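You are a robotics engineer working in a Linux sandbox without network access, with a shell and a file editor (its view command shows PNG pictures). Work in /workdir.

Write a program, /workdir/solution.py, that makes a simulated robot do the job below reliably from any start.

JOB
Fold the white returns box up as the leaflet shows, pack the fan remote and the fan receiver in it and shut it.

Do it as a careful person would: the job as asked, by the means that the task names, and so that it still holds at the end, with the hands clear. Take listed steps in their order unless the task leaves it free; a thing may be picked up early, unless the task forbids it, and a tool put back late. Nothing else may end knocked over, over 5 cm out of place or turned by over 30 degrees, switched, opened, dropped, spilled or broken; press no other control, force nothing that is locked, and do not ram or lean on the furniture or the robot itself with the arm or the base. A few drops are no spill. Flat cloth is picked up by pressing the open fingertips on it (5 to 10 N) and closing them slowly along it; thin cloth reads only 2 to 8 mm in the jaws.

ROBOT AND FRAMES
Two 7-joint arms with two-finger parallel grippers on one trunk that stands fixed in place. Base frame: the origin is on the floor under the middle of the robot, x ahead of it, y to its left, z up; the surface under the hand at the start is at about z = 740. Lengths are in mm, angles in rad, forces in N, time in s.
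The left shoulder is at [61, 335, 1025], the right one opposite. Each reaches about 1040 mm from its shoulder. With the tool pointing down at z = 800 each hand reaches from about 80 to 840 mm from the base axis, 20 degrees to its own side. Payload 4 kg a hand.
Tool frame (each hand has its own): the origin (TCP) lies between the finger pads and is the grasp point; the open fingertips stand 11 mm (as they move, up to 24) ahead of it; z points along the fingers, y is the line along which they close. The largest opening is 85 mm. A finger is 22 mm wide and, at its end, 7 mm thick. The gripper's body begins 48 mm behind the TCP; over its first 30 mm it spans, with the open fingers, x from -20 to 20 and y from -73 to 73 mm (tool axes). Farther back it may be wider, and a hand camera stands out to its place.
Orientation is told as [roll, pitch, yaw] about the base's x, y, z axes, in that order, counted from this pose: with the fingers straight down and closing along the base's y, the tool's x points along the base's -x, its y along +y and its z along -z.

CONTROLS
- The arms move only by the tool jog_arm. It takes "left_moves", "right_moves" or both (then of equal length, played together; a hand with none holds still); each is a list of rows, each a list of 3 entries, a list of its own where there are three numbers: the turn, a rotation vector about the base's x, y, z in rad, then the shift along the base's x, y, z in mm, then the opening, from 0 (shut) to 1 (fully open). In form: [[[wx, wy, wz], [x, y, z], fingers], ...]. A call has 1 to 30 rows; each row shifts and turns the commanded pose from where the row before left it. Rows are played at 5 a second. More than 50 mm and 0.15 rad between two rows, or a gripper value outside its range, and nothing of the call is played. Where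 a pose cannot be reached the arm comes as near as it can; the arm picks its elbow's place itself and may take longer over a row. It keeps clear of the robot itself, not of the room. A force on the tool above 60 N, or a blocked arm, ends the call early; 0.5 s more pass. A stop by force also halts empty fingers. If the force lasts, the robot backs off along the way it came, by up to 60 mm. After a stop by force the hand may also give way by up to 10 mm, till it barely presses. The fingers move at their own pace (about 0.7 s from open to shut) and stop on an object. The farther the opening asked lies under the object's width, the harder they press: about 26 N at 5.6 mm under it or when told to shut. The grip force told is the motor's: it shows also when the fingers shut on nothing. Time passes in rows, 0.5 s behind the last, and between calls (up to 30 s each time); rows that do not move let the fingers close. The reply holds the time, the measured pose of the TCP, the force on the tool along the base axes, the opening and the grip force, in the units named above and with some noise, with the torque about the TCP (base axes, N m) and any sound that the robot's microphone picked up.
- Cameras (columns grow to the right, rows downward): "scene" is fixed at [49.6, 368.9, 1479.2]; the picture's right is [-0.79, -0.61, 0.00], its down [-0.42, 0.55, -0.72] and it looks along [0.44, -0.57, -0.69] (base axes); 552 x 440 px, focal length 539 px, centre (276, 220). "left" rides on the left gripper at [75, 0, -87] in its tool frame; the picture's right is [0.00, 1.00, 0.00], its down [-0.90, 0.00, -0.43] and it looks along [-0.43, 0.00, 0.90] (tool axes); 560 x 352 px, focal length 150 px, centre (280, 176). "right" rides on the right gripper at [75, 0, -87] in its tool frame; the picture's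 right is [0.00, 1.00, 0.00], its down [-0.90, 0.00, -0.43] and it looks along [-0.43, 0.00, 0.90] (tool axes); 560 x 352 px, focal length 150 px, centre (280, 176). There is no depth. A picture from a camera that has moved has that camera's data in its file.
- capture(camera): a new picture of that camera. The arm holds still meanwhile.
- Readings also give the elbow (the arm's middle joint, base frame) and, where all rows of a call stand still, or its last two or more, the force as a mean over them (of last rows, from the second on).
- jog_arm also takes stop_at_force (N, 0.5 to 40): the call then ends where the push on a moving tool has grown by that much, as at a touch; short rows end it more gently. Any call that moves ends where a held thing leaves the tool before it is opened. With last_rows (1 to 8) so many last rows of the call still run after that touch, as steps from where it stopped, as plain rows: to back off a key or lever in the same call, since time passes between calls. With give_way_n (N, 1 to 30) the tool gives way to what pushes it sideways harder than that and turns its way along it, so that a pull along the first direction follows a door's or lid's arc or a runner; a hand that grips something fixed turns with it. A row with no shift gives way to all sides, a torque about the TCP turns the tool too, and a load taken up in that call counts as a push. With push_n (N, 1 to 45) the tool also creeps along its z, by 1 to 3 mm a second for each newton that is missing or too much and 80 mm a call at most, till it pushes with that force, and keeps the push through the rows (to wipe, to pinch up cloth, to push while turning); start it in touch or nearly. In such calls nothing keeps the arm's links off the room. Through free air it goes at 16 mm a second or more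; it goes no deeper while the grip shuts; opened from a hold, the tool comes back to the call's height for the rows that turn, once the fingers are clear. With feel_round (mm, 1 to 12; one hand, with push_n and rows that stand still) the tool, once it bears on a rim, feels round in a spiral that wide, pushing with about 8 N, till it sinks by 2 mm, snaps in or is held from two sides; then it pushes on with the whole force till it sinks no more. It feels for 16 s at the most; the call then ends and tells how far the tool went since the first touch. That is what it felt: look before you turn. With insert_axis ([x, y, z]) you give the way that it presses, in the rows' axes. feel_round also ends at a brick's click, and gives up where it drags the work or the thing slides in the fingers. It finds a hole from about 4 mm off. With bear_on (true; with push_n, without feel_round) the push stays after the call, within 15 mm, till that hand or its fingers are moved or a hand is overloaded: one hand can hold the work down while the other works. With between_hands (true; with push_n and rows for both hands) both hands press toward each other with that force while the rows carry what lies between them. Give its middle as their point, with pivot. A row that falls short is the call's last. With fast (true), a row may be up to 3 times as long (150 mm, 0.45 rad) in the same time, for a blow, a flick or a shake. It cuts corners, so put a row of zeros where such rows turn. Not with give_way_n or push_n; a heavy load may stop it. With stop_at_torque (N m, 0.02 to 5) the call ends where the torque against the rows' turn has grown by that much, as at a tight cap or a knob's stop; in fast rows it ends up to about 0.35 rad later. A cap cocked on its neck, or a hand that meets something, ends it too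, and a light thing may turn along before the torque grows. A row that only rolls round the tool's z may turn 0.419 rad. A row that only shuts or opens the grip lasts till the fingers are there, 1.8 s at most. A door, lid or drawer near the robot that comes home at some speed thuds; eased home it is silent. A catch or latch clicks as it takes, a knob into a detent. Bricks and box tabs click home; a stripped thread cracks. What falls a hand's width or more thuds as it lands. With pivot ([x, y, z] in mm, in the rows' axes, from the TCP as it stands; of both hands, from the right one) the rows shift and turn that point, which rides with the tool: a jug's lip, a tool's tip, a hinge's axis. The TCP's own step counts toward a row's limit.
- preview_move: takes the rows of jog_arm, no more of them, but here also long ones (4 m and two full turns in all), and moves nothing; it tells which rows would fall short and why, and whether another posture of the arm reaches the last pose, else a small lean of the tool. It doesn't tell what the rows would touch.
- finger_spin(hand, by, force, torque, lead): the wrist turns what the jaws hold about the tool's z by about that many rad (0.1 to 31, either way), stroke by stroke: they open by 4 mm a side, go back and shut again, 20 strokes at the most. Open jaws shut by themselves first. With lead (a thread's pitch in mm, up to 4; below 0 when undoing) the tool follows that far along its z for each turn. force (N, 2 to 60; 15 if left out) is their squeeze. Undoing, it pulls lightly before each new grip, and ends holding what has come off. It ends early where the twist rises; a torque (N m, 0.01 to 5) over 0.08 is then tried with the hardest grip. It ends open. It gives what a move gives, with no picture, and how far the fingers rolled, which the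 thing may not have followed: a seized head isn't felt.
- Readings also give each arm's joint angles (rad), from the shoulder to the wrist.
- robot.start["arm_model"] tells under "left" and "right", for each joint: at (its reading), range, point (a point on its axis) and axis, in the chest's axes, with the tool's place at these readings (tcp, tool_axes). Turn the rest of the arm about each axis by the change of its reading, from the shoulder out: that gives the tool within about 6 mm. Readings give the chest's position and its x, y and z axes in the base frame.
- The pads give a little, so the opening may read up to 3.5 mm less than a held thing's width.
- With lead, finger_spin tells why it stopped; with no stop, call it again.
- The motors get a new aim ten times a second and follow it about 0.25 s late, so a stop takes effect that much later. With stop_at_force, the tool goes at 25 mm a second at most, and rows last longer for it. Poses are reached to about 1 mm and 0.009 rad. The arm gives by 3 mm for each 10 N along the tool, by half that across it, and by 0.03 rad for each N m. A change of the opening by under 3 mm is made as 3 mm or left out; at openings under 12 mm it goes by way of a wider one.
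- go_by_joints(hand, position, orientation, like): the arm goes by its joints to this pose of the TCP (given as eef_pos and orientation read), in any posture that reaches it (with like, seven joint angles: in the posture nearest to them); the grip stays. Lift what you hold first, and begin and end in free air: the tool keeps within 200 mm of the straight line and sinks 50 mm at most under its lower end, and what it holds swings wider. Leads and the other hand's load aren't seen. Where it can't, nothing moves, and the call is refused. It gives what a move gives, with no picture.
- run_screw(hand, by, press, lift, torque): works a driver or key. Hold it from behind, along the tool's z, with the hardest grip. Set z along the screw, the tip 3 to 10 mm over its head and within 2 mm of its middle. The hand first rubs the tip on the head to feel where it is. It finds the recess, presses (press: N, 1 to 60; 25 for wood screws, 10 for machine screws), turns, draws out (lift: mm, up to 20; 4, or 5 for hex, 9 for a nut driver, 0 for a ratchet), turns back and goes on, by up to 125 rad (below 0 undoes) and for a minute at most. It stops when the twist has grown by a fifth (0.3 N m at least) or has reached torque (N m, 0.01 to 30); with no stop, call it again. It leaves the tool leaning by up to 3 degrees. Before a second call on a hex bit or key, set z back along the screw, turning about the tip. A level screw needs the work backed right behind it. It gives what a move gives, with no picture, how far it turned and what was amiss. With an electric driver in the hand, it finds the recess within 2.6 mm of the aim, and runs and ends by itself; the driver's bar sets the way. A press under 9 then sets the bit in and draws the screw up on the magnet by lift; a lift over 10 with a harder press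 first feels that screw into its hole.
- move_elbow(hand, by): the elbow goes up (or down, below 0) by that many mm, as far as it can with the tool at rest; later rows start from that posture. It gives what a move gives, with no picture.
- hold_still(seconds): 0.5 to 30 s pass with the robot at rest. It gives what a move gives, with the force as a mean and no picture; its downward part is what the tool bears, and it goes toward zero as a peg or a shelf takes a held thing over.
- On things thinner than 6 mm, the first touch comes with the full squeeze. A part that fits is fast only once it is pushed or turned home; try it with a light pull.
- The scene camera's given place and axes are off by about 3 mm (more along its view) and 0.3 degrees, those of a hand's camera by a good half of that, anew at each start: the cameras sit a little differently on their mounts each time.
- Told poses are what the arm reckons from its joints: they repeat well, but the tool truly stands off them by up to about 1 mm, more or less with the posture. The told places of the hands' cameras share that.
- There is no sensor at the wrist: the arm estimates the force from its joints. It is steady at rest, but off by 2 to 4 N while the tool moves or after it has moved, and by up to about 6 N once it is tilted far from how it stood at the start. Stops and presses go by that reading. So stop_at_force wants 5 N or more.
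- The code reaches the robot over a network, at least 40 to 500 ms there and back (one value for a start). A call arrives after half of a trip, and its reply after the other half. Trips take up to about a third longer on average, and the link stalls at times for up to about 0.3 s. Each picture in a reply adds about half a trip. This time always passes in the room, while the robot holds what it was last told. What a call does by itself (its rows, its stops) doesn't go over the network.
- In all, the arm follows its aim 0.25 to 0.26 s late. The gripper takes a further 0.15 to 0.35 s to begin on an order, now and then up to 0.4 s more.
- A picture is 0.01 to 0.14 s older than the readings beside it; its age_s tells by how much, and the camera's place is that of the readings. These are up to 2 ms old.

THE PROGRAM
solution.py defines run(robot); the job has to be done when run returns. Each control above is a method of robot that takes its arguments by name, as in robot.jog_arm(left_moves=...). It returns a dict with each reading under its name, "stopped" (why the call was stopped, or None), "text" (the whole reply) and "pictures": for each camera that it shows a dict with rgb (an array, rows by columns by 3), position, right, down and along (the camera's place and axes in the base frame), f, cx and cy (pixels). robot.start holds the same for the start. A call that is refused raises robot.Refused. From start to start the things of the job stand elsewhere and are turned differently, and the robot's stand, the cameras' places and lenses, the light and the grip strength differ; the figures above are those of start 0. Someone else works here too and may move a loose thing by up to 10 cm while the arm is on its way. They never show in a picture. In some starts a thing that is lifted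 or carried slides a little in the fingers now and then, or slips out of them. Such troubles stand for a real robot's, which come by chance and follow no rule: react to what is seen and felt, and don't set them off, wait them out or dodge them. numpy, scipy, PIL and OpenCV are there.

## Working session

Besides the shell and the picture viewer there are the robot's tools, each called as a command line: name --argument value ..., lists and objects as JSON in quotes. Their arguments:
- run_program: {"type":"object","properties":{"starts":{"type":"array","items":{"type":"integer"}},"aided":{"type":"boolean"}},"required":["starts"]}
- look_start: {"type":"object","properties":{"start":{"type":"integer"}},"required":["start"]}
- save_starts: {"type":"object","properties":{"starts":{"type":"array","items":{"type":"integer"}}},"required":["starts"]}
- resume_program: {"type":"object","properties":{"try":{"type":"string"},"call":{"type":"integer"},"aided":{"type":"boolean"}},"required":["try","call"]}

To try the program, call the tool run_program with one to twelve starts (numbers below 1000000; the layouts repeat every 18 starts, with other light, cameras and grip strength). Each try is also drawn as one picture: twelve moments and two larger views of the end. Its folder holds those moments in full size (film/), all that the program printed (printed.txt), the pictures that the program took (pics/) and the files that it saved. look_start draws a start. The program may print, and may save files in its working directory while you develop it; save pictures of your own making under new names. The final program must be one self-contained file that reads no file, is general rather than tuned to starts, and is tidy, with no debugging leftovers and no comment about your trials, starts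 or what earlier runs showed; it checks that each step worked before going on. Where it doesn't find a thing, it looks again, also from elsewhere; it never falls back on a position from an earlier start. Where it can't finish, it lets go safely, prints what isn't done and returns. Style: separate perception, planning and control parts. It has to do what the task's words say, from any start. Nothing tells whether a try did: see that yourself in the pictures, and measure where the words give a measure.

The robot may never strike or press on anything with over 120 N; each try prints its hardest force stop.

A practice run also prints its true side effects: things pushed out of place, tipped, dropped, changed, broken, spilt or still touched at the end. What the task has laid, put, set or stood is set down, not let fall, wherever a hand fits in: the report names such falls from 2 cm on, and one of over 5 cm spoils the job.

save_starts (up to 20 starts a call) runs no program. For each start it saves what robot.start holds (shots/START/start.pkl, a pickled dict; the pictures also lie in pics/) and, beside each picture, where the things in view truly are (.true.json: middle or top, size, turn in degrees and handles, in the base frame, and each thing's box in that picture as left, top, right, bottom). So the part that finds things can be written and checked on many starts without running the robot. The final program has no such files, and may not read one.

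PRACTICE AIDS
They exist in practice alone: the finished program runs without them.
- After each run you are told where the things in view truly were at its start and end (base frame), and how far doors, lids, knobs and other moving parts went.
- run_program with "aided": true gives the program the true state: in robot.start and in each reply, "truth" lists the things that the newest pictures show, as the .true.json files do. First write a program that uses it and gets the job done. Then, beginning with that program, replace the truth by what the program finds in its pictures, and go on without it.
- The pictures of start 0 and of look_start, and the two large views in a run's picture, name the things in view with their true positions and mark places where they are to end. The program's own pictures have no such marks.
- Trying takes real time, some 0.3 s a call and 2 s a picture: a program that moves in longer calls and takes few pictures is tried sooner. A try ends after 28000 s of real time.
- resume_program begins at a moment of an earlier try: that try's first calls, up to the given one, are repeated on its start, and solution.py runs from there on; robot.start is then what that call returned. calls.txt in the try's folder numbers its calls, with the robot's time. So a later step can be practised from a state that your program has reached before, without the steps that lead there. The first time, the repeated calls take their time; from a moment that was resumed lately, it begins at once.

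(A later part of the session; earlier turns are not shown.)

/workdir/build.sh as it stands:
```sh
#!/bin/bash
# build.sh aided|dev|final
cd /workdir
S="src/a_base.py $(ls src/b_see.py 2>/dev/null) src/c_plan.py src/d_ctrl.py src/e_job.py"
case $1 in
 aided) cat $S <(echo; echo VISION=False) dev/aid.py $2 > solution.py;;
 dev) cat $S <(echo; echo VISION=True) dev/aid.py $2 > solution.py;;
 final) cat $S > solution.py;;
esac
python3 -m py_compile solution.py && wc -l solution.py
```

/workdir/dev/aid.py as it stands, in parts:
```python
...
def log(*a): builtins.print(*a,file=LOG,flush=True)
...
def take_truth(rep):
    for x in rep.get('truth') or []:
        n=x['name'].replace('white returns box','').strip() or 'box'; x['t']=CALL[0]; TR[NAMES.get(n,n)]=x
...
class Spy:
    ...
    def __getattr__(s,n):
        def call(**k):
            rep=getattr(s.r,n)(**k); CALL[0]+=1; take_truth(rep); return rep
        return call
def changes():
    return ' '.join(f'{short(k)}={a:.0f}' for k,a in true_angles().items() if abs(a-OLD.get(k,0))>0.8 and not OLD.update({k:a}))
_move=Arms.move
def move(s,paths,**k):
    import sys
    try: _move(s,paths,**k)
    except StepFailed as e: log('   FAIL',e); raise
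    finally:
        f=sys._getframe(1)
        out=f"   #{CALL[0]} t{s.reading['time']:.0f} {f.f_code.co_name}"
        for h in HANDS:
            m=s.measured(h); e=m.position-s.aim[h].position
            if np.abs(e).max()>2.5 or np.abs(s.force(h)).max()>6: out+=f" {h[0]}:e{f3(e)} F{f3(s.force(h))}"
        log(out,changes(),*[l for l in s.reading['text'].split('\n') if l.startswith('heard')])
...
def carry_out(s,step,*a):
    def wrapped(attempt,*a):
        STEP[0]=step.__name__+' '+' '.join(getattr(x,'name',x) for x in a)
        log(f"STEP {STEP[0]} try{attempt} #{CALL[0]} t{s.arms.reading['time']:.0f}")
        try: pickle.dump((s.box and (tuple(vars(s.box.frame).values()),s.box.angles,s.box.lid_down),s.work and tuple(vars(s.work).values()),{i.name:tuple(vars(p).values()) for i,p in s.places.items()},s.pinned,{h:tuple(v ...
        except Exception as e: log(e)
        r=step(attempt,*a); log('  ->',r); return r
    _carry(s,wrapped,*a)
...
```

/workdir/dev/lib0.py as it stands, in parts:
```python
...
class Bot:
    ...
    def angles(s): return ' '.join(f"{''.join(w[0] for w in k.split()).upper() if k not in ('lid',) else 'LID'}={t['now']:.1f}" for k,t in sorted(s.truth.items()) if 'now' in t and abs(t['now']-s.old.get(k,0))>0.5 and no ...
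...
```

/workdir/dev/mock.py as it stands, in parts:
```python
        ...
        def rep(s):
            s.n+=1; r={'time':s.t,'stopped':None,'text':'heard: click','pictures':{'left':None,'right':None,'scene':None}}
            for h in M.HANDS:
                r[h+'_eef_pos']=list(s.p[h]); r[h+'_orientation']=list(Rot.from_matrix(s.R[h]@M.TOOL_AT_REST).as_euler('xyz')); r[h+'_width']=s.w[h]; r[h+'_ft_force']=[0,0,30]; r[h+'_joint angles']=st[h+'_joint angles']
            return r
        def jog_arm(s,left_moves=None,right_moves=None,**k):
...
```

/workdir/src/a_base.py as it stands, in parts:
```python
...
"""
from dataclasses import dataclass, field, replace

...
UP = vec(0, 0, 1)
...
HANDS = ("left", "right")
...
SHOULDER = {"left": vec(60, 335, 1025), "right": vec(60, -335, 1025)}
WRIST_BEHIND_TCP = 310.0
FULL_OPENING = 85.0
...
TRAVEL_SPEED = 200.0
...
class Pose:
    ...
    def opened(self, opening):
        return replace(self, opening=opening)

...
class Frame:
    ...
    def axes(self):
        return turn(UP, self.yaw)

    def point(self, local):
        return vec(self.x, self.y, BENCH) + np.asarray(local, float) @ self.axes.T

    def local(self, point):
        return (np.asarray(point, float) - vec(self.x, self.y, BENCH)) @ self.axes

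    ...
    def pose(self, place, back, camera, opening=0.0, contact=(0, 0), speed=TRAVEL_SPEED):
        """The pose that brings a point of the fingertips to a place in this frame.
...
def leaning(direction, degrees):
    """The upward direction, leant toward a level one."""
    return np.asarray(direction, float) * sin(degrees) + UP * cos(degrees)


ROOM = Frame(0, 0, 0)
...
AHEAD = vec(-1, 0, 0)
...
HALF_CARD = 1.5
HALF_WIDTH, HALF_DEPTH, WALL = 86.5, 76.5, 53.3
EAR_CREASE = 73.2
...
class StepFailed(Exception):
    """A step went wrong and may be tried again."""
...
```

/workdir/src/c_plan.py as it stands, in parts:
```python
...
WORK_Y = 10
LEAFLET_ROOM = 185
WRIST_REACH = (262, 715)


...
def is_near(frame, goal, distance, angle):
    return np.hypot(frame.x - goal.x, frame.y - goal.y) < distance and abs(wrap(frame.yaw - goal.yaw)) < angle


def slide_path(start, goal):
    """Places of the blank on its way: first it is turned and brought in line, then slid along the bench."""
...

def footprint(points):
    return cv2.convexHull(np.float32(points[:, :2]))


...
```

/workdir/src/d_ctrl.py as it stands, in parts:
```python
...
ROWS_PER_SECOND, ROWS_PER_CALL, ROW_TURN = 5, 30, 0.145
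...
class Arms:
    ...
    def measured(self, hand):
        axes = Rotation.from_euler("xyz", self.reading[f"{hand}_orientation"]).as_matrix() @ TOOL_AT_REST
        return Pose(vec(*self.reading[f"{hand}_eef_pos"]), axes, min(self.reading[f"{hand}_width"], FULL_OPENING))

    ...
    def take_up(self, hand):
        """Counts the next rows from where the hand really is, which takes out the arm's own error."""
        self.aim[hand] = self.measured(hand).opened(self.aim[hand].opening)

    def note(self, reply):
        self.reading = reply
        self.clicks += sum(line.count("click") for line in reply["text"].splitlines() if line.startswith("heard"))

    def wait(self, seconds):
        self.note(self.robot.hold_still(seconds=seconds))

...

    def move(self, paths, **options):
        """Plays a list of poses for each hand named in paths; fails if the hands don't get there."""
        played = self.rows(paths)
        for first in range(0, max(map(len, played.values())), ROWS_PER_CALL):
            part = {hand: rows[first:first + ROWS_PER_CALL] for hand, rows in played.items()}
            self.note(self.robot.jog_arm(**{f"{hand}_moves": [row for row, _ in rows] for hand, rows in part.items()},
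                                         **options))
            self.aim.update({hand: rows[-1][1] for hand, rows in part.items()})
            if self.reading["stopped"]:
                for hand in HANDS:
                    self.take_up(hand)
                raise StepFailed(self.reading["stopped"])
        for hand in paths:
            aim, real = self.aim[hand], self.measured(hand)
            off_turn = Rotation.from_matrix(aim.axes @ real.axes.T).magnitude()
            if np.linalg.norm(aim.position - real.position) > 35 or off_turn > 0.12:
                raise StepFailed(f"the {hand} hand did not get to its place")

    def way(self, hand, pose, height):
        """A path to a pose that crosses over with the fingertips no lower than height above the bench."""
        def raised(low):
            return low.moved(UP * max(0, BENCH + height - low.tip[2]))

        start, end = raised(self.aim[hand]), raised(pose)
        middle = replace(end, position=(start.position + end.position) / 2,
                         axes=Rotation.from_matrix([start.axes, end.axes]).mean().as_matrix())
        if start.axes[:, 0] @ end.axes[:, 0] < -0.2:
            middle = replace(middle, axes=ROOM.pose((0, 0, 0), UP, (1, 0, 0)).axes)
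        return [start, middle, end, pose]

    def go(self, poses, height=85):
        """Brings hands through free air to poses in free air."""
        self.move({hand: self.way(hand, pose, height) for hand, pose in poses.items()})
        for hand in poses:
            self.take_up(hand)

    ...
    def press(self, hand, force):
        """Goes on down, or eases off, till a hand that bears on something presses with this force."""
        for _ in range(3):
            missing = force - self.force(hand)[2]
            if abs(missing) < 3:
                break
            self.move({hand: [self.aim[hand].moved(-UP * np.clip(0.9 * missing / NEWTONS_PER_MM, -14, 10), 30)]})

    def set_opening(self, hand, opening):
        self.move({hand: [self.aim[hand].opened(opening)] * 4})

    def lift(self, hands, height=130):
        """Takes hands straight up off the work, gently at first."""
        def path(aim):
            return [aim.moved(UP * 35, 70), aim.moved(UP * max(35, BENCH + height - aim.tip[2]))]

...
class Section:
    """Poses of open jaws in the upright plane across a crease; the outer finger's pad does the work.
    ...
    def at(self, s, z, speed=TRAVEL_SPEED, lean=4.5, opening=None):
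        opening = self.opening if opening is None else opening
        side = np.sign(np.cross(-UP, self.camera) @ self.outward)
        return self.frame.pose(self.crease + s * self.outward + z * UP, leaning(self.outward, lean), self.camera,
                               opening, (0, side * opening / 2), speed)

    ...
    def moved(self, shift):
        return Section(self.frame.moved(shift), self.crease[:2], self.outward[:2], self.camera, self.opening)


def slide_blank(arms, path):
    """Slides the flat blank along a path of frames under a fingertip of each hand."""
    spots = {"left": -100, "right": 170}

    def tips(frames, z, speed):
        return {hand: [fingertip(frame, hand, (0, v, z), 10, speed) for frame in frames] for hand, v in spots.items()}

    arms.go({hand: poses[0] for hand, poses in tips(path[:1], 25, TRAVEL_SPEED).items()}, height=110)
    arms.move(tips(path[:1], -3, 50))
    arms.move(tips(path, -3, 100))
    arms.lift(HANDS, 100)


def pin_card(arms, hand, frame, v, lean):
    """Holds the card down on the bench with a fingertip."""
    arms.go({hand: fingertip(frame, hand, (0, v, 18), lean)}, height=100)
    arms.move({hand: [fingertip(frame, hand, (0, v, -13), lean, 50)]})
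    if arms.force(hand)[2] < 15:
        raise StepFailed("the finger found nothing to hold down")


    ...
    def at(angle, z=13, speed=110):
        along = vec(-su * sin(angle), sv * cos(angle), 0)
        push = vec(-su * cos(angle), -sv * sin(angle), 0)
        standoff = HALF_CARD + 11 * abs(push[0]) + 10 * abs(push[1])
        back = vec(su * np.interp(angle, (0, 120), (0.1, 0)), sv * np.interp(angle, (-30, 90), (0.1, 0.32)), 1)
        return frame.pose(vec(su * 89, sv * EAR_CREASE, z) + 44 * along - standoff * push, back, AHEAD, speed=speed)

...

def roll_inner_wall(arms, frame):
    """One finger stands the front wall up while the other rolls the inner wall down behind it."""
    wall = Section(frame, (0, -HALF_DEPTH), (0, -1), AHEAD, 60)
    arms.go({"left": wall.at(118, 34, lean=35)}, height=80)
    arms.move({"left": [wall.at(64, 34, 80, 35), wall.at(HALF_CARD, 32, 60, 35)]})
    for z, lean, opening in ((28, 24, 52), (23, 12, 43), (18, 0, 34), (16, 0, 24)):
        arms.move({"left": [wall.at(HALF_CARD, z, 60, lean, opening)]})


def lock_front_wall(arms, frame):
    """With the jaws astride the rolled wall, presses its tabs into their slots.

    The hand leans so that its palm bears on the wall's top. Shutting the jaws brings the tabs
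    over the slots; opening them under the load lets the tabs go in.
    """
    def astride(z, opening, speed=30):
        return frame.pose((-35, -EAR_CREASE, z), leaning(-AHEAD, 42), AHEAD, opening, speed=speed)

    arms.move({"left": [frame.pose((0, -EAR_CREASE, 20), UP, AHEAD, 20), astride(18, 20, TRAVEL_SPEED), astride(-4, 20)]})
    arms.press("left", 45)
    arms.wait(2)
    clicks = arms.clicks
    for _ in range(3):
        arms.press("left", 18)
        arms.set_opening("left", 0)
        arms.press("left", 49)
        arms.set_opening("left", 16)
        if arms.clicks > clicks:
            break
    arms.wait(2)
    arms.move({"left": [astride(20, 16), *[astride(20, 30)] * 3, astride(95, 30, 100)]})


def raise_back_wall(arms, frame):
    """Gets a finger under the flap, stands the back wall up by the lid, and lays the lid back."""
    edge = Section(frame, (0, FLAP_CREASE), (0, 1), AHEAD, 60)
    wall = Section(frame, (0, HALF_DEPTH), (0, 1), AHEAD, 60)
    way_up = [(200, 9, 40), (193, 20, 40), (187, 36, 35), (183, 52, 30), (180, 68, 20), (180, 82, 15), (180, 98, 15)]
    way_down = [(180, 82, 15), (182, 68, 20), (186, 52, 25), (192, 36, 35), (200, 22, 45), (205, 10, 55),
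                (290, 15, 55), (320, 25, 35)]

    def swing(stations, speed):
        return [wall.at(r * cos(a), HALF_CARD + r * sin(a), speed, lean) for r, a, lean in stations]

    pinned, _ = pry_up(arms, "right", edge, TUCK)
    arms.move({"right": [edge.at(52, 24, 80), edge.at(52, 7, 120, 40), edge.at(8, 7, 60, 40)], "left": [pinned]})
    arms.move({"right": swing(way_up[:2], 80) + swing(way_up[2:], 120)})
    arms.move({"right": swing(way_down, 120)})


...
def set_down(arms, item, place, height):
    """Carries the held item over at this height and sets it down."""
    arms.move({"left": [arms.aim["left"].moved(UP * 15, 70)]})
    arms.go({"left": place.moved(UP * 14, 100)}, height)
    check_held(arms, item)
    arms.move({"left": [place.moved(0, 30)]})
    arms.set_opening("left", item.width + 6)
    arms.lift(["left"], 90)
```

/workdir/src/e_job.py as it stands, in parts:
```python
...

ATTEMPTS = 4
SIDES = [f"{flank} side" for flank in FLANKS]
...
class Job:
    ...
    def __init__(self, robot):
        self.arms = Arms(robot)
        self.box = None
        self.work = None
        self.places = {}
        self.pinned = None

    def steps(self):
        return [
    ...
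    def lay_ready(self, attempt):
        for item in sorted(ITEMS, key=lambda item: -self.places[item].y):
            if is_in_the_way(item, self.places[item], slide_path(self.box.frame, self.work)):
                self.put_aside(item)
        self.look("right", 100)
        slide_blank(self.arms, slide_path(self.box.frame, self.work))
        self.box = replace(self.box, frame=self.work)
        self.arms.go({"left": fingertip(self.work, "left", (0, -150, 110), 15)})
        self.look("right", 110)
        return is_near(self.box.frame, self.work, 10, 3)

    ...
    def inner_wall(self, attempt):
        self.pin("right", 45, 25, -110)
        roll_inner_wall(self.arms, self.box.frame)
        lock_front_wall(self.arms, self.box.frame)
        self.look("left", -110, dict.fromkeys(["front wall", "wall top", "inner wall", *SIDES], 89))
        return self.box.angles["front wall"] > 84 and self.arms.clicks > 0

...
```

```bash
cd /workdir; python3 - <<'E'
p='src/a_base.py'; s=open(p).read()
s=s.replace('from dataclasses import','import re\nfrom dataclasses import')
open(p,'w').write(s)

p='src/d_ctrl.py'; s=open(p).read()
old=s[s.index('    def move(self, paths, **options):'):s.index('    def way(self')]
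new='''    def move(self, paths, carrying=False, **options):
        """Plays a list of poses for each hand named in paths; fails if the hands don't get there.

        Card that slips off a finger ends a call like a lost load and slackens both arms. Unless
        something is carried, both hands then go back to their aims and the path goes on.
        """
        played = self.rows(paths)
        for first in range(0, max(map(len, played.values())), ROWS_PER_CALL):
            part = {hand: rows[first:first + ROWS_PER_CALL] for hand, rows in played.items()}
            self.note(self.robot.jog_arm(**{f"{hand}_moves": [row for row, _ in rows] for hand, rows in part.items()},
                                         **options))
            self.aim.update({hand: rows[-1][1] for hand, rows in part.items()})
            stopped = self.reading["stopped"]
            if stopped:
                rest = {hand: [self.aim[hand]] for hand in HANDS}
                for hand in HANDS:
                    self.take_up(hand)
                slip = re.search(r"row (\\d+).*held thing left", stopped)
                if carrying or not slip:
                    raise StepFailed(stopped)
                for hand, rows in played.items():
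                    rest[hand] = [pose for _, pose in rows[first + int(slip[1]) - 1:]]
                return self.move(rest, **options)
        for hand in paths:
            aim, real = self.aim[hand], self.measured(hand)
            off_turn = Rotation.from_matrix(aim.axes @ real.axes.T).magnitude()
            if np.linalg.norm(aim.position - real.position) > 35 or off_turn > 0.12:
                raise StepFailed(f"the {hand} hand did not get to its place")

'''
s=s.replace(old,new)
s=s.replace('''    def go(self, poses, height=85):
        """Brings hands through free air to poses in free air."""
        self.move({hand: self.way(hand, pose, height) for hand, pose in poses.items()})''','''    def go(self, poses, height=85, carrying=False):
        """Brings hands through free air to poses in free air."""
        self.move({hand: self.way(hand, pose, height) for hand, pose in poses.items()}, carrying)''')
old=s[s.index('def slide_blank'):s.index('def pin_card')]
new='''def slide_blank(arms, tracks):
    """Slides the flat blank under a fingertip of each hand, which follow their tracks."""
    arms.go({hand: track[0].moved(UP * 28) for hand, track in tracks.items()}, height=110)
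    arms.move({hand: [track[0].moved(0, 50)] + [pose.moved(0, 100) for pose in track] for hand, track in tracks.items()})
    arms.lift(HANDS, 100)


'''
s=s.replace(old,new)
old=s[s.index('def roll_inner_wall'):s.index('def raise_back_wall')]
new='''def roll_inner_wall(arms, frame):
    """One finger stands the front wall up while the other rolls the inner wall down and squeezes it."""
    wall = Section(frame, (0, -HALF_DEPTH), (0, -1), AHEAD, 60)
    arms.go({"left": wall.at(118, 34, lean=35)}, height=80)
    arms.move({"left": [wall.at(64, 34, 80, 35), wall.at(HALF_CARD, 32, 60, 35)]})
    for z, lean, opening in ((28, 24, 52), (23, 12, 43), (18, 0, 34), (16, 0, 24), (14, 0, 16), (14, 0, 8)):
        arms.move({"left": [wall.at(HALF_CARD, z, 60, lean, opening)]})
    arms.wait(4)


def lock_front_wall(arms, frame):
    """With the jaws astride the rolled wall, presses its tabs into their slots; True if they click.

    The hand leans so that its palm bears on the wall's top. Shutting the jaws brings the tabs
    over the slots; opening them under the load lets the tabs go in.
    """
    def astride(z, opening, speed=30):
        return frame.pose((-30, -EAR_CREASE, z), leaning(-AHEAD, 42), AHEAD, opening, speed=speed)

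    def open_under_load():
        aim = arms.aim["left"].opened(16)
        arms.move({"left": [aim.moved(-UP * 0.3 * step) for step in range(1, 6)]})

    arms.move({"left": [frame.pose((0, -EAR_CREASE, z), UP, AHEAD, 20) for z in (16, 18, 20)]
               + [astride(18, 20, TRAVEL_SPEED), astride(-6, 20)]})
    clicks = arms.clicks
    for _ in range(3):
        arms.press("left", 50)
        arms.wait(2)
        arms.press("left", 18)
        arms.set_opening("left", 0)
        arms.press("left", 47)
        open_under_load()
        if arms.clicks > clicks:
            break
    arms.wait(2)
    arms.move({"left": [astride(20, 16), *[astride(20, 30)] * 3, astride(95, 30, 100)]})
    return arms.clicks > clicks


'''
s=s.replace(old,new)
s=s.replace('''    arms.move({"left": [arms.aim["left"].moved(UP * 15, 70)]})
    arms.go({"left": place.moved(UP * 14, 100)}, height)''','''    arms.move({"left": [arms.aim["left"].moved(UP * 15, 70)]}, carrying=True)
    arms.go({"left": place.moved(UP * 14, 100)}, height, carrying=True)''')
open(p,'w').write(s)

p='src/c_plan.py'; s=open(p).read()
s=s.replace('''def footprint(points):''','''def slide_tracks(path):
    """The tracks of two fingertips that take the blank along a path.

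    They press as far apart as the bench's edge allows, since that turns the blank best, and they
    go somewhat beyond the path's end, since the card lags behind them.
    """
    on_bench = [v for v in (295, 255, 215) if path[0].point((0, v, 0))[0] > SURE_BENCH_X]
    tracks = {}
    for hand, v in (("left", -172), ("right", max(on_bench, default=160))):
        points = np.array([frame.point((0, v, -5)) for frame in path])
        way = points[-1] - points[0]
        points += np.outer(np.linspace(0, 1, len(points)), way * (0.1 + 4 / max(np.linalg.norm(way), 8)))
        tracks[hand] = [ROOM.pose(ROOM.local(point), reaching_lean(hand, point), (1, 0, 0)) for point in points]
    return tracks


def reaching_lean(hand, point):
    """The way from the fingers to the wrist: upright where the arm can reach so, else leaning."""
    offset = (point - SHOULDER[hand]) * (1, 1, 0)
    distance = np.linalg.norm(offset)
    return offset / distance * (np.clip(distance, WRIST_REACH[0] + 35, WRIST_REACH[1] - 45) - distance) + UP * WRIST_BEHIND_TCP


def footprint(points):''')
s=s.replace('LEAFLET_ROOM = 185\n','LEAFLET_ROOM = 185\nSURE_BENCH_X = 355\n')
open(p,'w').write(s)

p='src/e_job.py'; s=open(p).read()
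s=s.replace('slide_blank(self.arms, slide_path(self.box.frame, self.work))','slide_blank(self.arms, slide_tracks(slide_path(self.box.frame, self.work)))')
s=s.replace('''        self.pinned = None
        self.arms.lift(HANDS, 150)
''','''        """Frees the jaws and lifts the working hand off first, while the other still holds the card."""
        for hand in sorted(HANDS, key=lambda hand: bool(self.pinned) and hand == self.pinned[0]):
            opening = self.arms.measured(hand).opening
            if opening > 3:
                self.arms.set_opening(hand, min(opening + 14, FULL_OPENING))
            self.arms.lift([hand], 150)
        self.pinned = None
''')
s=s.replace('''        lock_front_wall(self.arms, self.box.frame)
''','''        clicked = lock_front_wall(self.arms, self.box.frame)
''').replace('return self.box.angles["front wall"] > 84 and self.arms.clicks > 0','return clicked and self.box.angles["front wall"] > 84')
s=s.replace('return is_near(self.box.frame, self.work, 10, 3)','return is_near(self.box.frame, self.work, 12, 3.5)')
s=s.replace('ATTEMPTS = 4','ATTEMPTS = 5')
open(p,'w').write(s)
p='dev/aid.py'; s=open(p).read()
s=s.replace("def move(s,paths,**k):","def move(s,paths,carrying=False,**k):").replace("try: _move(s,paths,**k)","try: _move(s,paths,carrying,**k)")
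s=s.replace("rep=getattr(s.r,n)(**k); CALL[0]+=1; take_truth(rep); return rep","rep=getattr(s.r,n)(**k); CALL[0]+=1; take_truth(rep)\n            if rep.get('stopped'): log('   STOP',rep['stopped'][:70])\n            return rep")
s=s.replace("r=step(attempt,*a); log('  ->',r); return r","r=None\n        try: r=step(attempt,*a); return r\n        finally:\n            log('  ->',r)\n            if not r: print('retry',STEP[0],attempt,'#',CALL[0])")
open(p,'w').write(s)
E
./build.sh aided; python3 dev/mock.py $(seq 0 17) | sed 's/np.float64//g; s/array//g; s/((.inner_wall[^]]*\][^]]*\])))//' | cut -c1-330
```

```text
1107 solution.py
0 t 449 calls 216 pics 39 work Frame(x=470.0, y=10, yaw=180) []
1 t 451 calls 216 pics 39 work Frame(x=470.0, y=10, yaw=180) []
2 t 451 calls 216 pics 39 work Frame(x=427.57492075843857, y=10, yaw=180) []
3 t 453 calls 217 pics 39 work Frame(x=424.58499168879064, y=10, yaw=180) [, (('wing', 'right'), ((0.11), 'raise_and_fold', ([ 334., -216.,  756.]), ([ 0.42,  0.58,  0.  ,  2.42,  0.45,  0.07, -2.44])))]
4 t 449 calls 216 pics 39 work Frame(x=400.0, y=10, yaw=180) [(('ear', 'left'), ((0.07), 'go', ([272., 114., 777.]), ([ 0.79,  0.51,  0.  ,  2.46,  0.02,  0.03, -0.82]))), , (('wing', 'right'), ((0.04), 'go', ([ 307., -216.,  764.]), ([ 0.47,  0.54,  0.  ,  2.49,  0.73,  0.05, -2.77])))]
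5 t 447 calls 216 pics 39 work Frame(x=470.0, y=10, yaw=180) []
6 t 449 calls 216 pics 39 work Frame(x=438.7295862986415, y=10, yaw=180) []
7 t 450 calls 216 pics 39 work Frame(x=470.0, y=10, yaw=180) []
8 t 430 calls 204 pics 37 work Frame(x=470.0, y=10, yaw=180) []
9 t 449 calls 216 pics 39 work Frame(x=447.14101385254264, y=10, yaw=180) []
10 t 448 calls 216 pics 39 work Frame(x=470.0, y=10, yaw=180) []
11 t 453 calls 216 pics 39 work Frame(x=470.0, y=10, yaw=180) []
12 t 447 calls 216 pics 39 work Frame(x=400.8350324683515, y=10, yaw=180) [(('ear', 'left'), ((0.07), 'go', ([272., 114., 777.]), ([ 0.79,  0.51,  0.  ,  2.46,  0.02,  0.04, -0.81]))), , (('wing', 'right'), ((0.04), 'go', ([ 308., -216.,  764.]), ([ 0.47,  0.54,  0.  ,  2.49,  0.71,  0.05, -2.74])))]
13 t 426 calls 204 pics 37 work Frame(x=442.9191212047201, y=10, yaw=180) []
14 t 445 calls 216 pics 39 work Frame(x=400.0, y=10, yaw=180) [(('ear', 'left'), ((0.07), 'go', ([272., 114., 777.]), ([ 0.79,  0.5 ,  0.  ,  2.46,  0.02,  0.04, -0.82]))), , (('wing', 'right'), ((0.04), 'go', ([ 307., -216.,  764.]), ([ 0.47,  0.54,  0.  ,  2.49,  0.72,  0.05, -2.76])))]
15 t 432 calls 204 pics 37 work Frame(x=421.43637525782515, y=10, yaw=180) [, (('wing', 'right'), ((0.1), 'go', ([ 329., -216.,  764.]), ([ 0.43,  0.55,  0.  ,  2.43,  0.36,  0.09, -2.36])))]
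16 t 446 calls 216 pics 39 work Frame(x=470.0, y=10, yaw=180) []
17 t 449 calls 216 pics 39 work Frame(x=470.0, y=10, yaw=180) []
```

run_program --starts '[17,8,14,3,5,6]' --aided true

```text
start 17: the program ran to its end; ended at 508 s after 243 calls; force stops 0; side effects: none; picture: runs/041_start17/film.png
truly, at the start (base frame, mm): white returns box middle [487.0, -76.0, 741.0], turned 122.0 degrees; fan remote middle [471.0, 224.0, 748.0], turned 179.0 degrees; white returns box inside top [486.0, -76.0, 743.0], turned 122.0 degrees; fan receiver middle [586.0, 247.0, 749.0], turned -79.0 degrees; white returns box left side middle [546.0, -172.0, 741.0], turned to -0.0 degrees (shut 90.0, open 0.0); white returns box left front ear middle [634.0, -118.0, 741.0], turned to -0.0 degrees (shut 90.0, open 0.0); white returns box left back ear middle [459.0, -226.0, 741.0], turned to 0.0 degrees (shut 90.0, open 0.0); white returns box front wall middle [575.0, -21.0, 741.0], turned to -0.0 degrees (shut 90.0, open 0.0); white returns box back wall middle [399.0, -130.0, 741.0], turned to -0.0 degrees (shut 90.0, open 0.0); white returns box right front ear middle [515.0, 74.0, 741.0], turned to -0.0 degrees (shut 90.0, open 0.0); white returns box wall top middle [601.0, -6.0, 741.0], turned to -0.0 degrees (shut 90.0, open 0.0); white returns box inner wall middle [626.0, 10.0, 741.0], turned to -0.0 degrees (shut 90.0, open 0.0); white returns box right side middle [428.0, 21.0, 741.0], turned to 0.0 degrees (shut 90.0, open 0.0); white returns box left lid wing middle [366.0, -270.0, 741.0], turned to 0.0 degrees (shut 90.0, open 0.0); white returns box right back ear middle [341.0, -33.0, 741.0], turned to 0.0 degrees (shut 90.0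, open 0.0); white returns box lid middle [316.0, -181.0, 741.0], turned to -0.0 degrees (shut 90.0, open 0.0)
truly, at the end (base frame, mm): white returns box wall top middle [477.0, 85.0, 795.0], turned to 84.5 degrees (shut 90.0, open 0.0); white returns box front wall middle [477.0, 88.0, 768.0], turned to 89.5 degrees (shut 90.0, open 0.0); white returns box lid flap middle [477.0, 77.0, 774.0], turned to 87.7 degrees (shut 90.0, open 0.0); white returns box inner wall middle [477.0, 81.0, 769.0], turned to 94.7 degrees (shut 90.0, open 0.0); white returns box back wall middle [479.0, -66.0, 768.0], turned to 87.6 degrees (shut 90.0, open 0.0); white returns box lid middle [478.0, 4.0, 795.0], turned to 91.9 degrees (shut 90.0, open 0.0); white returns box right lid wing middle [396.0, 6.0, 775.0], turned to 89.8 degrees (shut 90.0, open 0.0); white returns box right side middle [391.0, 10.0, 768.0], turned to 89.2 degrees (shut 90.0, open 0.0); white returns box left lid wing middle [561.0, 9.0, 775.0], turned to 88.8 degrees (shut 90.0, open 0.0); white returns box left side middle [565.0, 13.0, 768.0], turned to 89.2 degrees (shut 90.0, open 0.0); box leaflet middle [811.0, -249.0, 873.0], turned -103.0 degrees
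truly, parts that move: white returns box left side turns from 90 (shut) to 0 (open) degrees: -0 at the start, -0 to 138.3 on the way, 89.2 at the end; white returns box left front ear turns from 90 (shut) to 0 (open) degrees: -0 at the start, -7.6 to 172 on the way, 89.6 at the end; white returns box left back ear turns from 90 (shut) to 0 (open) degrees: 0 at the start, -7.6 to 172 on the way, 89.5 at the end; white returns box front wall turns from 90 (shut) to 0 (open) degrees: -0 at the start, -0 to 91 on the way, 89.5 at the end; white returns box back wall turns from 90 (shut) to 0 (open) degrees: -0 at the start, -0 to 90.5 on the way, 87.6 at the end; white returns box right front ear turns from 90 (shut) to 0 (open) degrees: -0 at the start, -12.2 to 172 on the way, 89.6 at the end; white returns box wall top turns from 90 (shut) to 0 (open) degrees: -0 at the start, -0.6 to 85.7 on the way, 84.5 at the end; white returns box inner wall turns from 90 (shut) to 0 (open) degrees: -0 at the start, -0 to 119.8 on the way, 94.7 at the end
retry lay_ready  0 # 35
retry lay_ready  1 # 43
retry lay_ready  2 # 51
retry front_wall  0 # 125
The box is folded, packed and shut.
real 1988 angles B=0 FRONT=90 WT=84 IW=95 BW=88 LID=92 FLAP=88 FS=89 FW=89 FBE=90 FFE=90 NS=89 NW=90 NBE=90 NFE=90

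start 8: the program ran to its end; ended at 518 s after 236 calls; force stops 0; side effects: none; picture: runs/041_start8/film.png
truly, at the start (base frame, mm): white returns box middle [587.0, -195.0, 741.0], turned 155.0 degrees; fan remote middle [725.0, 81.0, 748.0], turned -100.0 degrees; white returns box inside top [587.0, -197.0, 743.0], turned 155.0 degrees; fan receiver middle [533.0, 199.0, 749.0], turned -32.0 degrees; white returns box lid middle [501.0, -377.0, 741.0], turned to 0.0 degrees (shut 90.0, open 0.0); white returns box back wall middle [543.0, -288.0, 741.0], turned to -0.0 degrees (shut 90.0, open 0.0); white returns box left lid wing middle [592.0, -424.0, 741.0], turned to 0.0 degrees (shut 90.0, open 0.0); white returns box right lid wing middle [407.0, -336.0, 741.0], turned to 0.0 degrees (shut 90.0, open 0.0); white returns box left back ear middle [645.0, -336.0, 741.0], turned to 0.0 degrees (shut 90.0, open 0.0); white returns box lid flap middle [461.0, -461.0, 741.0], turned to 0.0 degrees (shut 90.0, open 0.0); white returns box right back ear middle [441.0, -239.0, 741.0], turned to 0.0 degrees (shut 90.0, open 0.0); white returns box left side middle [689.0, -244.0, 741.0], turned to -0.0 degrees (shut 90.0, open 0.0); white returns box right side middle [485.0, -147.0, 741.0], turned to -0.0 degrees (shut 90.0, open 0.0); white returns box front wall middle [632.0, -102.0, 741.0], turned to -0.0 degrees (shut 90.0, open 0.0); white returns box right front ear middle [529.0, -54.0, 741.0], turned to -0.0 degrees (shut 90.0, open 0.0); white returns box left front ear middle [733.0, -151.0, 741.0], turned to -0.0 degrees (shut 90.0, open 0.0)
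truly, at the end (base frame, mm): white returns box wall top middle [480.0, 85.0, 795.0], turned to 85.3 degrees (shut 90.0, open 0.0); white returns box lid flap middle [480.0, 76.0, 774.0], turned to 87.8 degrees (shut 90.0, open 0.0); white returns box front wall middle [480.0, 88.0, 768.0], turned to 89.5 degrees (shut 90.0, open 0.0); white returns box inner wall middle [480.0, 81.0, 769.0], turned to 93.9 degrees (shut 90.0, open 0.0); white returns box back wall middle [483.0, -66.0, 768.0], turned to 87.6 degrees (shut 90.0, open 0.0); white returns box left front ear middle [537.0, 86.0, 768.0], turned to 89.6 degrees (shut 90.0, open 0.0); white returns box lid middle [481.0, 4.0, 795.0], turned to 91.8 degrees (shut 90.0, open 0.0); white returns box right lid wing middle [399.0, 6.0, 775.0], turned to 89.7 degrees (shut 90.0, open 0.0); white returns box right side middle [394.0, 10.0, 768.0], turned to 89.2 degrees (shut 90.0, open 0.0); white returns box left lid wing middle [564.0, 9.0, 775.0], turned to 88.9 degrees (shut 90.0, open 0.0); white returns box left side middle [568.0, 13.0, 768.0], turned to 89.2 degrees (shut 90.0, open 0.0); box leaflet middle [869.0, -224.0, 873.0], turned -84.0 degrees
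truly, parts that move: white returns box lid turns from 90 (shut) to 0 (open) degrees: 0 at the start, 0 to 91.8 on the way, 91.8 at the end; white returns box back wall turns from 90 (shut) to 0 (open) degrees: -0 at the start, -0 to 90.5 on the way, 87.6 at the end; white returns box left lid wing turns from 90 (shut) to 0 (open) degrees: 0 at the start, 0 to 162.2 on the way, 88.9 at the end; white returns box right lid wing turns from 90 (shut) to 0 (open) degrees: 0 at the start, 0 to 163.5 on the way, 89.7 at the end; white returns box left back ear turns from 90 (shut) to 0 (open) degrees: 0 at the start, -7.7 to 172 on the way, 89.5 at the end; white returns box lid flap turns from 90 (shut) to 0 (open) degrees: 0 at the start, 0 to 107.1 on the way, 87.8 at the end; white returns box right back ear turns from 90 (shut) to 0 (open) degrees: 0 at the start, -12.1 to 172 on the way, 89.4 at the end; white returns box left side turns from 90 (shut) to 0 (open) degrees: -0 at the start, -0 to 138.4 on the way, 89.2 at the end
retry lay_ready  0 # 23
retry lay_ready  1 # 43
retry front_wall  0 # 117
The box is folded, packed and shut.
real 2158 angles B=0 FRONT=90 WT=85 IW=94 BW=88 LID=92 FLAP=88 FS=89 FW=89 FBE=90 FFE=90 NS=89 NW=90 NBE=89 NFE=90

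start 14: the program ran to its end; ended at 509 s after 234 calls; force stops 0; side effects: none; picture: runs/041_start14/film.png
truly, at the start (base frame, mm): white returns box middle [397.0, -150.0, 741.0], turned 150.0 degrees; fan remote middle [424.0, 126.0, 748.0], turned 82.0 degrees; white returns box inside top [396.0, -152.0, 743.0], turned 150.0 degrees; fan receiver middle [392.0, 251.0, 749.0], turned 134.0 degrees; white returns box left back ear middle [443.0, -296.0, 741.0], turned to 0.0 degrees (shut 90.0, open 0.0); white returns box left lid wing middle [383.0, -379.0, 741.0], turned to 0.0 degrees (shut 90.0, open 0.0); white returns box left side middle [495.0, -207.0, 741.0], turned to -0.0 degrees (shut 90.0, open 0.0); white returns box back wall middle [345.0, -240.0, 741.0], turned to -0.0 degrees (shut 90.0, open 0.0); white returns box lid middle [296.0, -324.0, 741.0], turned to 0.0 degrees (shut 90.0, open 0.0); box leaflet middle [717.0, -151.0, 873.0], turned -75.0 degrees; white returns box left front ear middle [546.0, -118.0, 741.0], turned to -0.0 degrees (shut 90.0, open 0.0); white returns box lid flap middle [249.0, -405.0, 741.0], turned to 0.0 degrees (shut 90.0, open 0.0); white returns box front wall middle [449.0, -61.0, 741.0], turned to -0.0 degrees (shut 90.0, open 0.0); white returns box inner wall middle [479.0, -10.0, 741.0], turned to -0.0 degrees (shut 90.0, open 0.0); white returns box right back ear middle [248.0, -182.0, 741.0], turned to 0.0 degrees (shut 90.0, open 0.0); white returns box right lid wing middle [206.0, -276.0, 741.0], turned to 0.0 degrees (shut 90.0, open 0.0)
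truly, at the end (base frame, mm): white returns box wall top middle [407.0, 84.0, 795.0], turned to 84.7 degrees (shut 90.0, open 0.0); white returns box front wall middle [407.0, 88.0, 768.0], turned to 89.5 degrees (shut 90.0, open 0.0); white returns box lid flap middle [408.0, 76.0, 773.0], turned to 87.7 degrees (shut 90.0, open 0.0); white returns box inner wall middle [408.0, 80.0, 769.0], turned to 94.5 degrees (shut 90.0, open 0.0); white returns box back wall middle [412.0, -67.0, 768.0], turned to 87.6 degrees (shut 90.0, open 0.0); white returns box lid middle [410.0, 4.0, 795.0], turned to 92.0 degrees (shut 90.0, open 0.0); white returns box right lid wing middle [328.0, 4.0, 775.0], turned to 91.2 degrees (shut 90.0, open 0.0); white returns box right side middle [323.0, 8.0, 768.0], turned to 89.2 degrees (shut 90.0, open 0.0); white returns box left lid wing middle [492.0, 10.0, 775.0], turned to 89.8 degrees (shut 90.0, open 0.0); white returns box left side middle [497.0, 14.0, 768.0], turned to 89.2 degrees (shut 90.0, open 0.0); box leaflet middle [717.0, -151.0, 873.0], turned -75.0 degrees
truly, parts that move: white returns box left back ear turns from 90 (shut) to 0 (open) degrees: 0 at the start, -9.9 to 172 on the way, 89.5 at the end; white returns box left lid wing turns from 90 (shut) to 0 (open) degrees: 0 at the start, 0 to 163.5 on the way, 89.8 at the end; white returns box left side turns from 90 (shut) to 0 (open) degrees: -0 at the start, -0 to 139.4 on the way, 89.2 at the end; white returns box back wall turns from 90 (shut) to 0 (open) degrees: -0 at the start, -0 to 90.5 on the way, 87.6 at the end; white returns box lid turns from 90 (shut) to 0 (open) degrees: 0 at the start, 0 to 92 on the way, 92 at the end; white returns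 box left front ear turns from 90 (shut) to 0 (open) degrees: -0 at the start, -9.9 to 172 on the way, 89.6 at the end; white returns box lid flap turns from 90 (shut) to 0 (open) degrees: 0 at the start, 0 to 107.8 on the way, 87.7 at the end; white returns box front wall turns from 90 (shut) to 0 (open) degrees: -0 at the start, -0.1 to 90.5 on the way, 89.5 at the end
retry lay_ready  0 # 8
retry lay_ready  1 # 44
retry front_wall  0 # 118
The box is folded, packed and shut.
real 1992 angles B=0 FRONT=90 WT=85 IW=94 BW=88 LID=92 FLAP=88 FS=89 FW=90 FBE=90 FFE=90 NS=89 NW=91 NBE=90 NFE=90

start 3: the program ran to its end; ended at 548 s after 244 calls; force stops 1, the hardest at 70 N; side effects: none; picture: runs/041_start3/film.png
truly, at the start (base frame, mm): white returns box middle [376.0, -408.0, 741.0], turned -160.0 degrees; fan remote middle [459.0, -65.0, 748.0], turned 89.0 degrees; white returns box inside top [376.0, -410.0, 743.0], turned -160.0 degrees; fan receiver middle [577.0, 137.0, 749.0], turned 109.0 degrees; white returns box lid middle [444.0, -597.0, 741.0], turned to 0.0 degrees (shut 90.0, open 0.0); white returns box back wall middle [410.0, -505.0, 741.0], turned to -0.0 degrees (shut 90.0, open 0.0); white returns box left lid wing middle [541.0, -566.0, 741.0], turned to 0.0 degrees (shut 90.0, open 0.0); white returns box right lid wing middle [348.0, -635.0, 741.0], turned to 0.0 degrees (shut 90.0, open 0.0); white returns box lid flap middle [475.0, -685.0, 741.0], turned to 0.0 degrees (shut 90.0, open 0.0); white returns box left back ear middle [517.0, -466.0, 741.0], turned to 0.0 degrees (shut 90.0, open 0.0); white returns box right back ear middle [304.0, -543.0, 741.0], turned to 0.0 degrees (shut 90.0, open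 0.0); white returns box left side middle [482.0, -370.0, 741.0], turned to -0.0 degrees (shut 90.0, open 0.0); white returns box right side middle [269.0, -446.0, 741.0], turned to -0.0 degrees (shut 90.0, open 0.0); white returns box front wall middle [341.0, -311.0, 741.0], turned to -0.0 degrees (shut 90.0, open 0.0); box leaflet middle [720.0, -309.0, 873.0], turned -86.0 degrees; white returns box left front ear middle [447.0, -273.0, 741.0], turned to -0.0 degrees (shut 90.0, open 0.0)
truly, at the end (base frame, mm): white returns box middle [445.0, -7.0, 741.0], turned -172.0 degrees; fan remote middle [440.0, 25.0, 769.0], turned 93.0 degrees; white returns box inside top [445.0, -9.0, 743.0], turned -172.0 degrees; fan receiver middle [417.0, 29.0, 752.0], turned 98.0 degrees; white returns box wall top middle [435.0, 66.0, 794.0], turned to 92.6 degrees (shut 90.0, open 0.0); white returns box right side middle [359.0, -19.0, 768.0], turned to 89.8 degrees (shut 90.0, open 0.0); white returns box inner wall middle [435.0, 62.0, 768.0], turned to 86.6 degrees (shut 90.0, open 0.0); white returns box front wall middle [434.0, 69.0, 768.0], turned to 89.5 degrees (shut 90.0, open 0.0); white returns box right back ear middle [398.0, -88.0, 768.0], turned to 89.5 degrees (shut 90.0, open 0.0); white returns box left side middle [531.0, 5.0, 768.0], turned to 89.8 degrees (shut 90.0, open 0.0); white returns box left back ear middle [512.0, -72.0, 768.0], turned to 89.2 degrees (shut 90.0, open 0.0); white returns box back wall middle [459.0, -107.0, 753.0], turned to 25.1 degrees (shut 90.0, open 0.0); white returns box right lid wing middle [389.0, -199.0, 816.0], turned to 91.2 degrees (shut 90.0, open 0.0); white returns box lid flap middle [481.0, -264.0,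 850.0], turned to 45.3 degrees (shut 90.0, open 0.0); white returns box lid middle [471.0, -194.0, 796.0], turned to 1.7 degrees (shut 90.0, open 0.0); white returns box left lid wing middle [551.0, -177.0, 816.0], turned to 90.4 degrees (shut 90.0, open 0.0)
truly, parts that move: white returns box lid turns from 90 (shut) to 0 (open) degrees: 0 at the start, -1.2 to 13.3 on the way, 1.7 at the end; white returns box back wall turns from 90 (shut) to 0 (open) degrees: -0 at the start, -0 to 86.6 on the way, 25.1 at the end; white returns box left lid wing turns from 90 (shut) to 0 (open) degrees: 0 at the start, 0 to 165 on the way, 90.4 at the end; white returns box right lid wing turns from 90 (shut) to 0 (open) degrees: 0 at the start, 0 to 165.1 on the way, 91.2 at the end; white returns box lid flap turns from 90 (shut) to 0 (open) degrees: 0 at the start, 0 to 107.7 on the way, 45.3 at the end; white returns box left back ear turns from 90 (shut) to 0 (open) degrees: 0 at the start, -11.3 to 172 on the way, 89.2 at the end; white returns box right back ear turns from 90 (shut) to 0 (open) degrees: 0 at the start, -9.9 to 172 on the way, 89.5 at the end; white returns box left side turns from 90 (shut) to 0 (open) degrees: -0 at the start, -0 to 140.1 on the way, 89.8 at the end
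retry lay_ready  0 # 36
retry pack fan remote 0 # 197
retry pack fan remote 1 # 207
retry pack fan remote 2 # 214
retry pack fan remote 3 # 225
retry pack fan remote 4 # 241
Could not pack the fan remote: stopped in row 3 (left hand): the force on the tool passed its limit at 70 N (the readings are from after the stop); the commanded pose is now the measured one.
Not done: pack the fan remote; shut the lid.
real 2201 angles B=0 FRONT=90 WT=93 IW=87 BW=25 LID=2 FLAP=45 FS=90 FW=90 FBE=89 FFE=90 NS=90 NW=91 NBE=90 NFE=90

start 5: the program ran to its end; ended at 512 s after 219 calls; force stops 0; side effects: none; picture: runs/041_start5/film.png
truly, at the start (base frame, mm): white returns box middle [447.0, -110.0, 741.0], turned -152.0 degrees; fan remote middle [395.0, 141.0, 748.0], turned 152.0 degrees; white returns box inside top [447.0, -112.0, 743.0], turned -152.0 degrees; fan receiver middle [625.0, 156.0, 749.0], turned -103.0 degrees; white returns box back wall middle [494.0, -202.0, 741.0], turned to -0.0 degrees (shut 90.0, open 0.0); white returns box left back ear middle [594.0, -149.0, 741.0], turned to 0.0 degrees (shut 90.0, open 0.0); white returns box left side middle [547.0, -58.0, 741.0], turned to -0.0 degrees (shut 90.0, open 0.0); white returns box lid middle [540.0, -289.0, 741.0], turned to 0.0 degrees (shut 90.0, open 0.0); white returns box left lid wing middle [632.0, -244.0, 741.0], turned to 0.0 degrees (shut 90.0, open 0.0); white returns box right back ear middle [394.0, -254.0, 741.0], turned to 0.0 degrees (shut 90.0, open 0.0); white returns box left front ear middle [499.0, 33.0, 741.0], turned to -0.0 degrees (shut 90.0, open 0.0); white returns box right side middle [346.0, -163.0, 741.0], turned to 0.0 degrees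 (shut 90.0, open 0.0); white returns box right lid wing middle [451.0, -339.0, 741.0], turned to 0.0 degrees (shut 90.0, open 0.0); white returns box front wall middle [399.0, -19.0, 741.0], turned to -0.0 degrees (shut 90.0, open 0.0); white returns box lid flap middle [583.0, -372.0, 741.0], turned to 0.0 degrees (shut 90.0, open 0.0); white returns box inner wall middle [371.0, 34.0, 741.0], turned to -0.0 degrees (shut 90.0, open 0.0)
truly, at the end (base frame, mm): white returns box middle [465.0, 5.0, 741.0], turned -175.0 degrees; white returns box wall top middle [459.0, 78.0, 795.0], turned to 85.2 degrees (shut 90.0, open 0.0); white returns box front wall middle [459.0, 82.0, 768.0], turned to 89.5 degrees (shut 90.0, open 0.0); white returns box lid flap middle [460.0, 70.0, 773.0], turned to 87.4 degrees (shut 90.0, open 0.0); white returns box inner wall middle [459.0, 75.0, 769.0], turned to 94.0 degrees (shut 90.0, open 0.0); white returns box back wall middle [472.0, -72.0, 768.0], turned to 87.6 degrees (shut 90.0, open 0.0); white returns box left front ear middle [516.0, 83.0, 768.0], turned to 89.6 degrees (shut 90.0, open 0.0); white returns box lid middle [466.0, -2.0, 795.0], turned to 92.3 degrees (shut 90.0, open 0.0); white returns box right lid wing middle [384.0, -6.0, 774.0], turned to 91.1 degrees (shut 90.0, open 0.0); white returns box right side middle [379.0, -2.0, 768.0], turned to 89.3 degrees (shut 90.0, open 0.0); white returns box left lid wing middle [547.0, 8.0, 774.0], turned to 91.2 degrees (shut 90.0, open 0.0); white returns box left side middle [552.0, 13.0, 768.0], turned to 89.3 degrees (shut 90.0, open 0.0); box leaflet middle [811.0, -86.0, 873.0], turned -86.0 degrees
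truly, parts that move: white returns box back wall turns from 90 (shut) to 0 (open) degrees: -0 at the start, -0 to 90.5 on the way, 87.6 at the end; white returns box left back ear turns from 90 (shut) to 0 (open) degrees: 0 at the start, -7.9 to 172 on the way, 89.5 at the end; white returns box left side turns from 90 (shut) to 0 (open) degrees: -0 at the start, -0 to 138.5 on the way, 89.3 at the end; white returns box lid turns from 90 (shut) to 0 (open) degrees: 0 at the start, -0.3 to 92.3 on the way, 92.3 at the end; white returns box left lid wing turns from 90 (shut) to 0 (open) degrees: 0 at the start, 0 to 165.4 on the way, 91.2 at the end; white returns box right back ear turns from 90 (shut) to 0 (open) degrees: 0 at the start, -14.1 to 172 on the way, 89.5 at the end; white returns box left front ear turns from 90 (shut) to 0 (open) degrees: -0 at the start, -8 to 172 on the way, 89.6 at the end; white returns box right side turns from 90 (shut) to 0 (open) degrees: 0 at the start, 0 to 141.4 on the way, 89.3 at the end
retry front_wall  0 # 101
The box is folded, packed and shut.
real 2028 angles B=0 FRONT=90 WT=85 IW=94 BW=88 LID=92 FLAP=87 FS=89 FW=91 FBE=90 FFE=90 NS=89 NW=91 NBE=90 NFE=90

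start 6: the program ran to its end; ended at 464 s after 219 calls; force stops 0; side effects: none; picture: runs/041_start6/film.png
truly, at the start (base frame, mm): white returns box middle [385.0, -211.0, 741.0], turned -174.0 degrees; fan remote middle [295.0, 85.0, 748.0], turned 86.0 degrees; white returns box inside top [385.0, -212.0, 743.0], turned -174.0 degrees; fan receiver middle [345.0, 279.0, 749.0], turned -31.0 degrees; white returns box left side middle [497.0, -198.0, 741.0], turned to -0.0 degrees (shut 90.0, open 0.0); white returns box left back ear middle [508.0, -300.0, 741.0], turned to 0.0 degrees (shut 90.0, open 0.0); box leaflet middle [727.0, -239.0, 873.0], turned -88.0 degrees; white returns box back wall middle [396.0, -313.0, 741.0], turned to -0.0 degrees (shut 90.0, open 0.0); white returns box inner wall middle [367.0, -49.0, 741.0], turned to -0.0 degrees (shut 90.0, open 0.0); white returns box left front ear middle [486.0, -96.0, 741.0], turned to -0.0 degrees (shut 90.0, open 0.0); white returns box left lid wing middle [509.0, -403.0, 741.0], turned to 0.0 degrees (shut 90.0, open 0.0); white returns box wall top middle [370.0, -78.0, 741.0], turned to -0.0 degrees (shut 90.0, open 0.0); white returns box front wall middle [373.0, -108.0, 741.0], turned to -0.0 degrees (shut 90.0, open 0.0); white returns box lid middle [407.0, -411.0, 741.0], turned to 0.0 degrees (shut 90.0, open 0.0); white returns box right side middle [272.0, -223.0, 741.0], turned to -0.0 degrees (shut 90.0, open 0.0); white returns box right back ear middle [283.0, -325.0, 741.0], turned to 0.0 degrees (shut 90.0, open 0.0)
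truly, at the end (base frame, mm): white returns box middle [437.0, 10.0, 741.0], turned -176.0 degrees; white returns box wall top middle [432.0, 83.0, 795.0], turned to 83.3 degrees (shut 90.0, open 0.0); white returns box lid flap middle [433.0, 75.0, 774.0], turned to 88.0 degrees (shut 90.0, open 0.0); white returns box front wall middle [432.0, 86.0, 768.0], turned to 89.5 degrees (shut 90.0, open 0.0); white returns box inner wall middle [432.0, 79.0, 769.0], turned to 95.8 degrees (shut 90.0, open 0.0); white returns box back wall middle [442.0, -68.0, 768.0], turned to 87.6 degrees (shut 90.0, open 0.0); white returns box lid middle [437.0, 2.0, 795.0], turned to 91.7 degrees (shut 90.0, open 0.0); white returns box right lid wing middle [355.0, 0.0, 775.0], turned to 90.0 degrees (shut 90.0, open 0.0); white returns box right side middle [350.0, 4.0, 768.0], turned to 89.2 degrees (shut 90.0, open 0.0); white returns box left lid wing middle [519.0, 11.0, 775.0], turned to 89.3 degrees (shut 90.0, open 0.0); white returns box left side middle [524.0, 15.0, 768.0], turned to 89.2 degrees (shut 90.0, open 0.0); box leaflet middle [727.0, -239.0, 873.0], turned -88.0 degrees
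truly, parts that move: white returns box left side turns from 90 (shut) to 0 (open) degrees: -0 at the start, -0 to 139.9 on the way, 89.2 at the end; white returns box left back ear turns from 90 (shut) to 0 (open) degrees: 0 at the start, -10.8 to 172 on the way, 89.5 at the end; white returns box back wall turns from 90 (shut) to 0 (open) degrees: -0 at the start, -0 to 90.5 on the way, 87.6 at the end; white returns box inner wall turns from 90 (shut) to 0 (open) degrees: -0 at the start, -0 to 123.6 on the way, 95.8 at the end; white returns box left front ear turns from 90 (shut) to 0 (open) degrees: -0 at the start, -10.8 to 172 on the way, 89.6 at the end; white returns box left lid wing turns from 90 (shut) to 0 (open) degrees: 0 at the start, 0 to 163.4 on the way, 89.3 at the end; white returns box wall top turns from 90 (shut) to 0 (open) degrees: -0 at the start, -0.6 to 84.6 on the way, 83.3 at the end; white returns box front wall turns from 90 (shut) to 0 (open) degrees: -0 at the start, -0.1 to 90.5 on the way, 89.5 at the end
retry front_wall  0 # 101
The box is folded, packed and shut.
real 1936 angles B=0 FRONT=90 WT=83 IW=96 BW=88 LID=92 FLAP=88 FS=89 FW=89 FBE=90 FFE=90 NS=89 NW=90 NBE=90 NFE=90
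```

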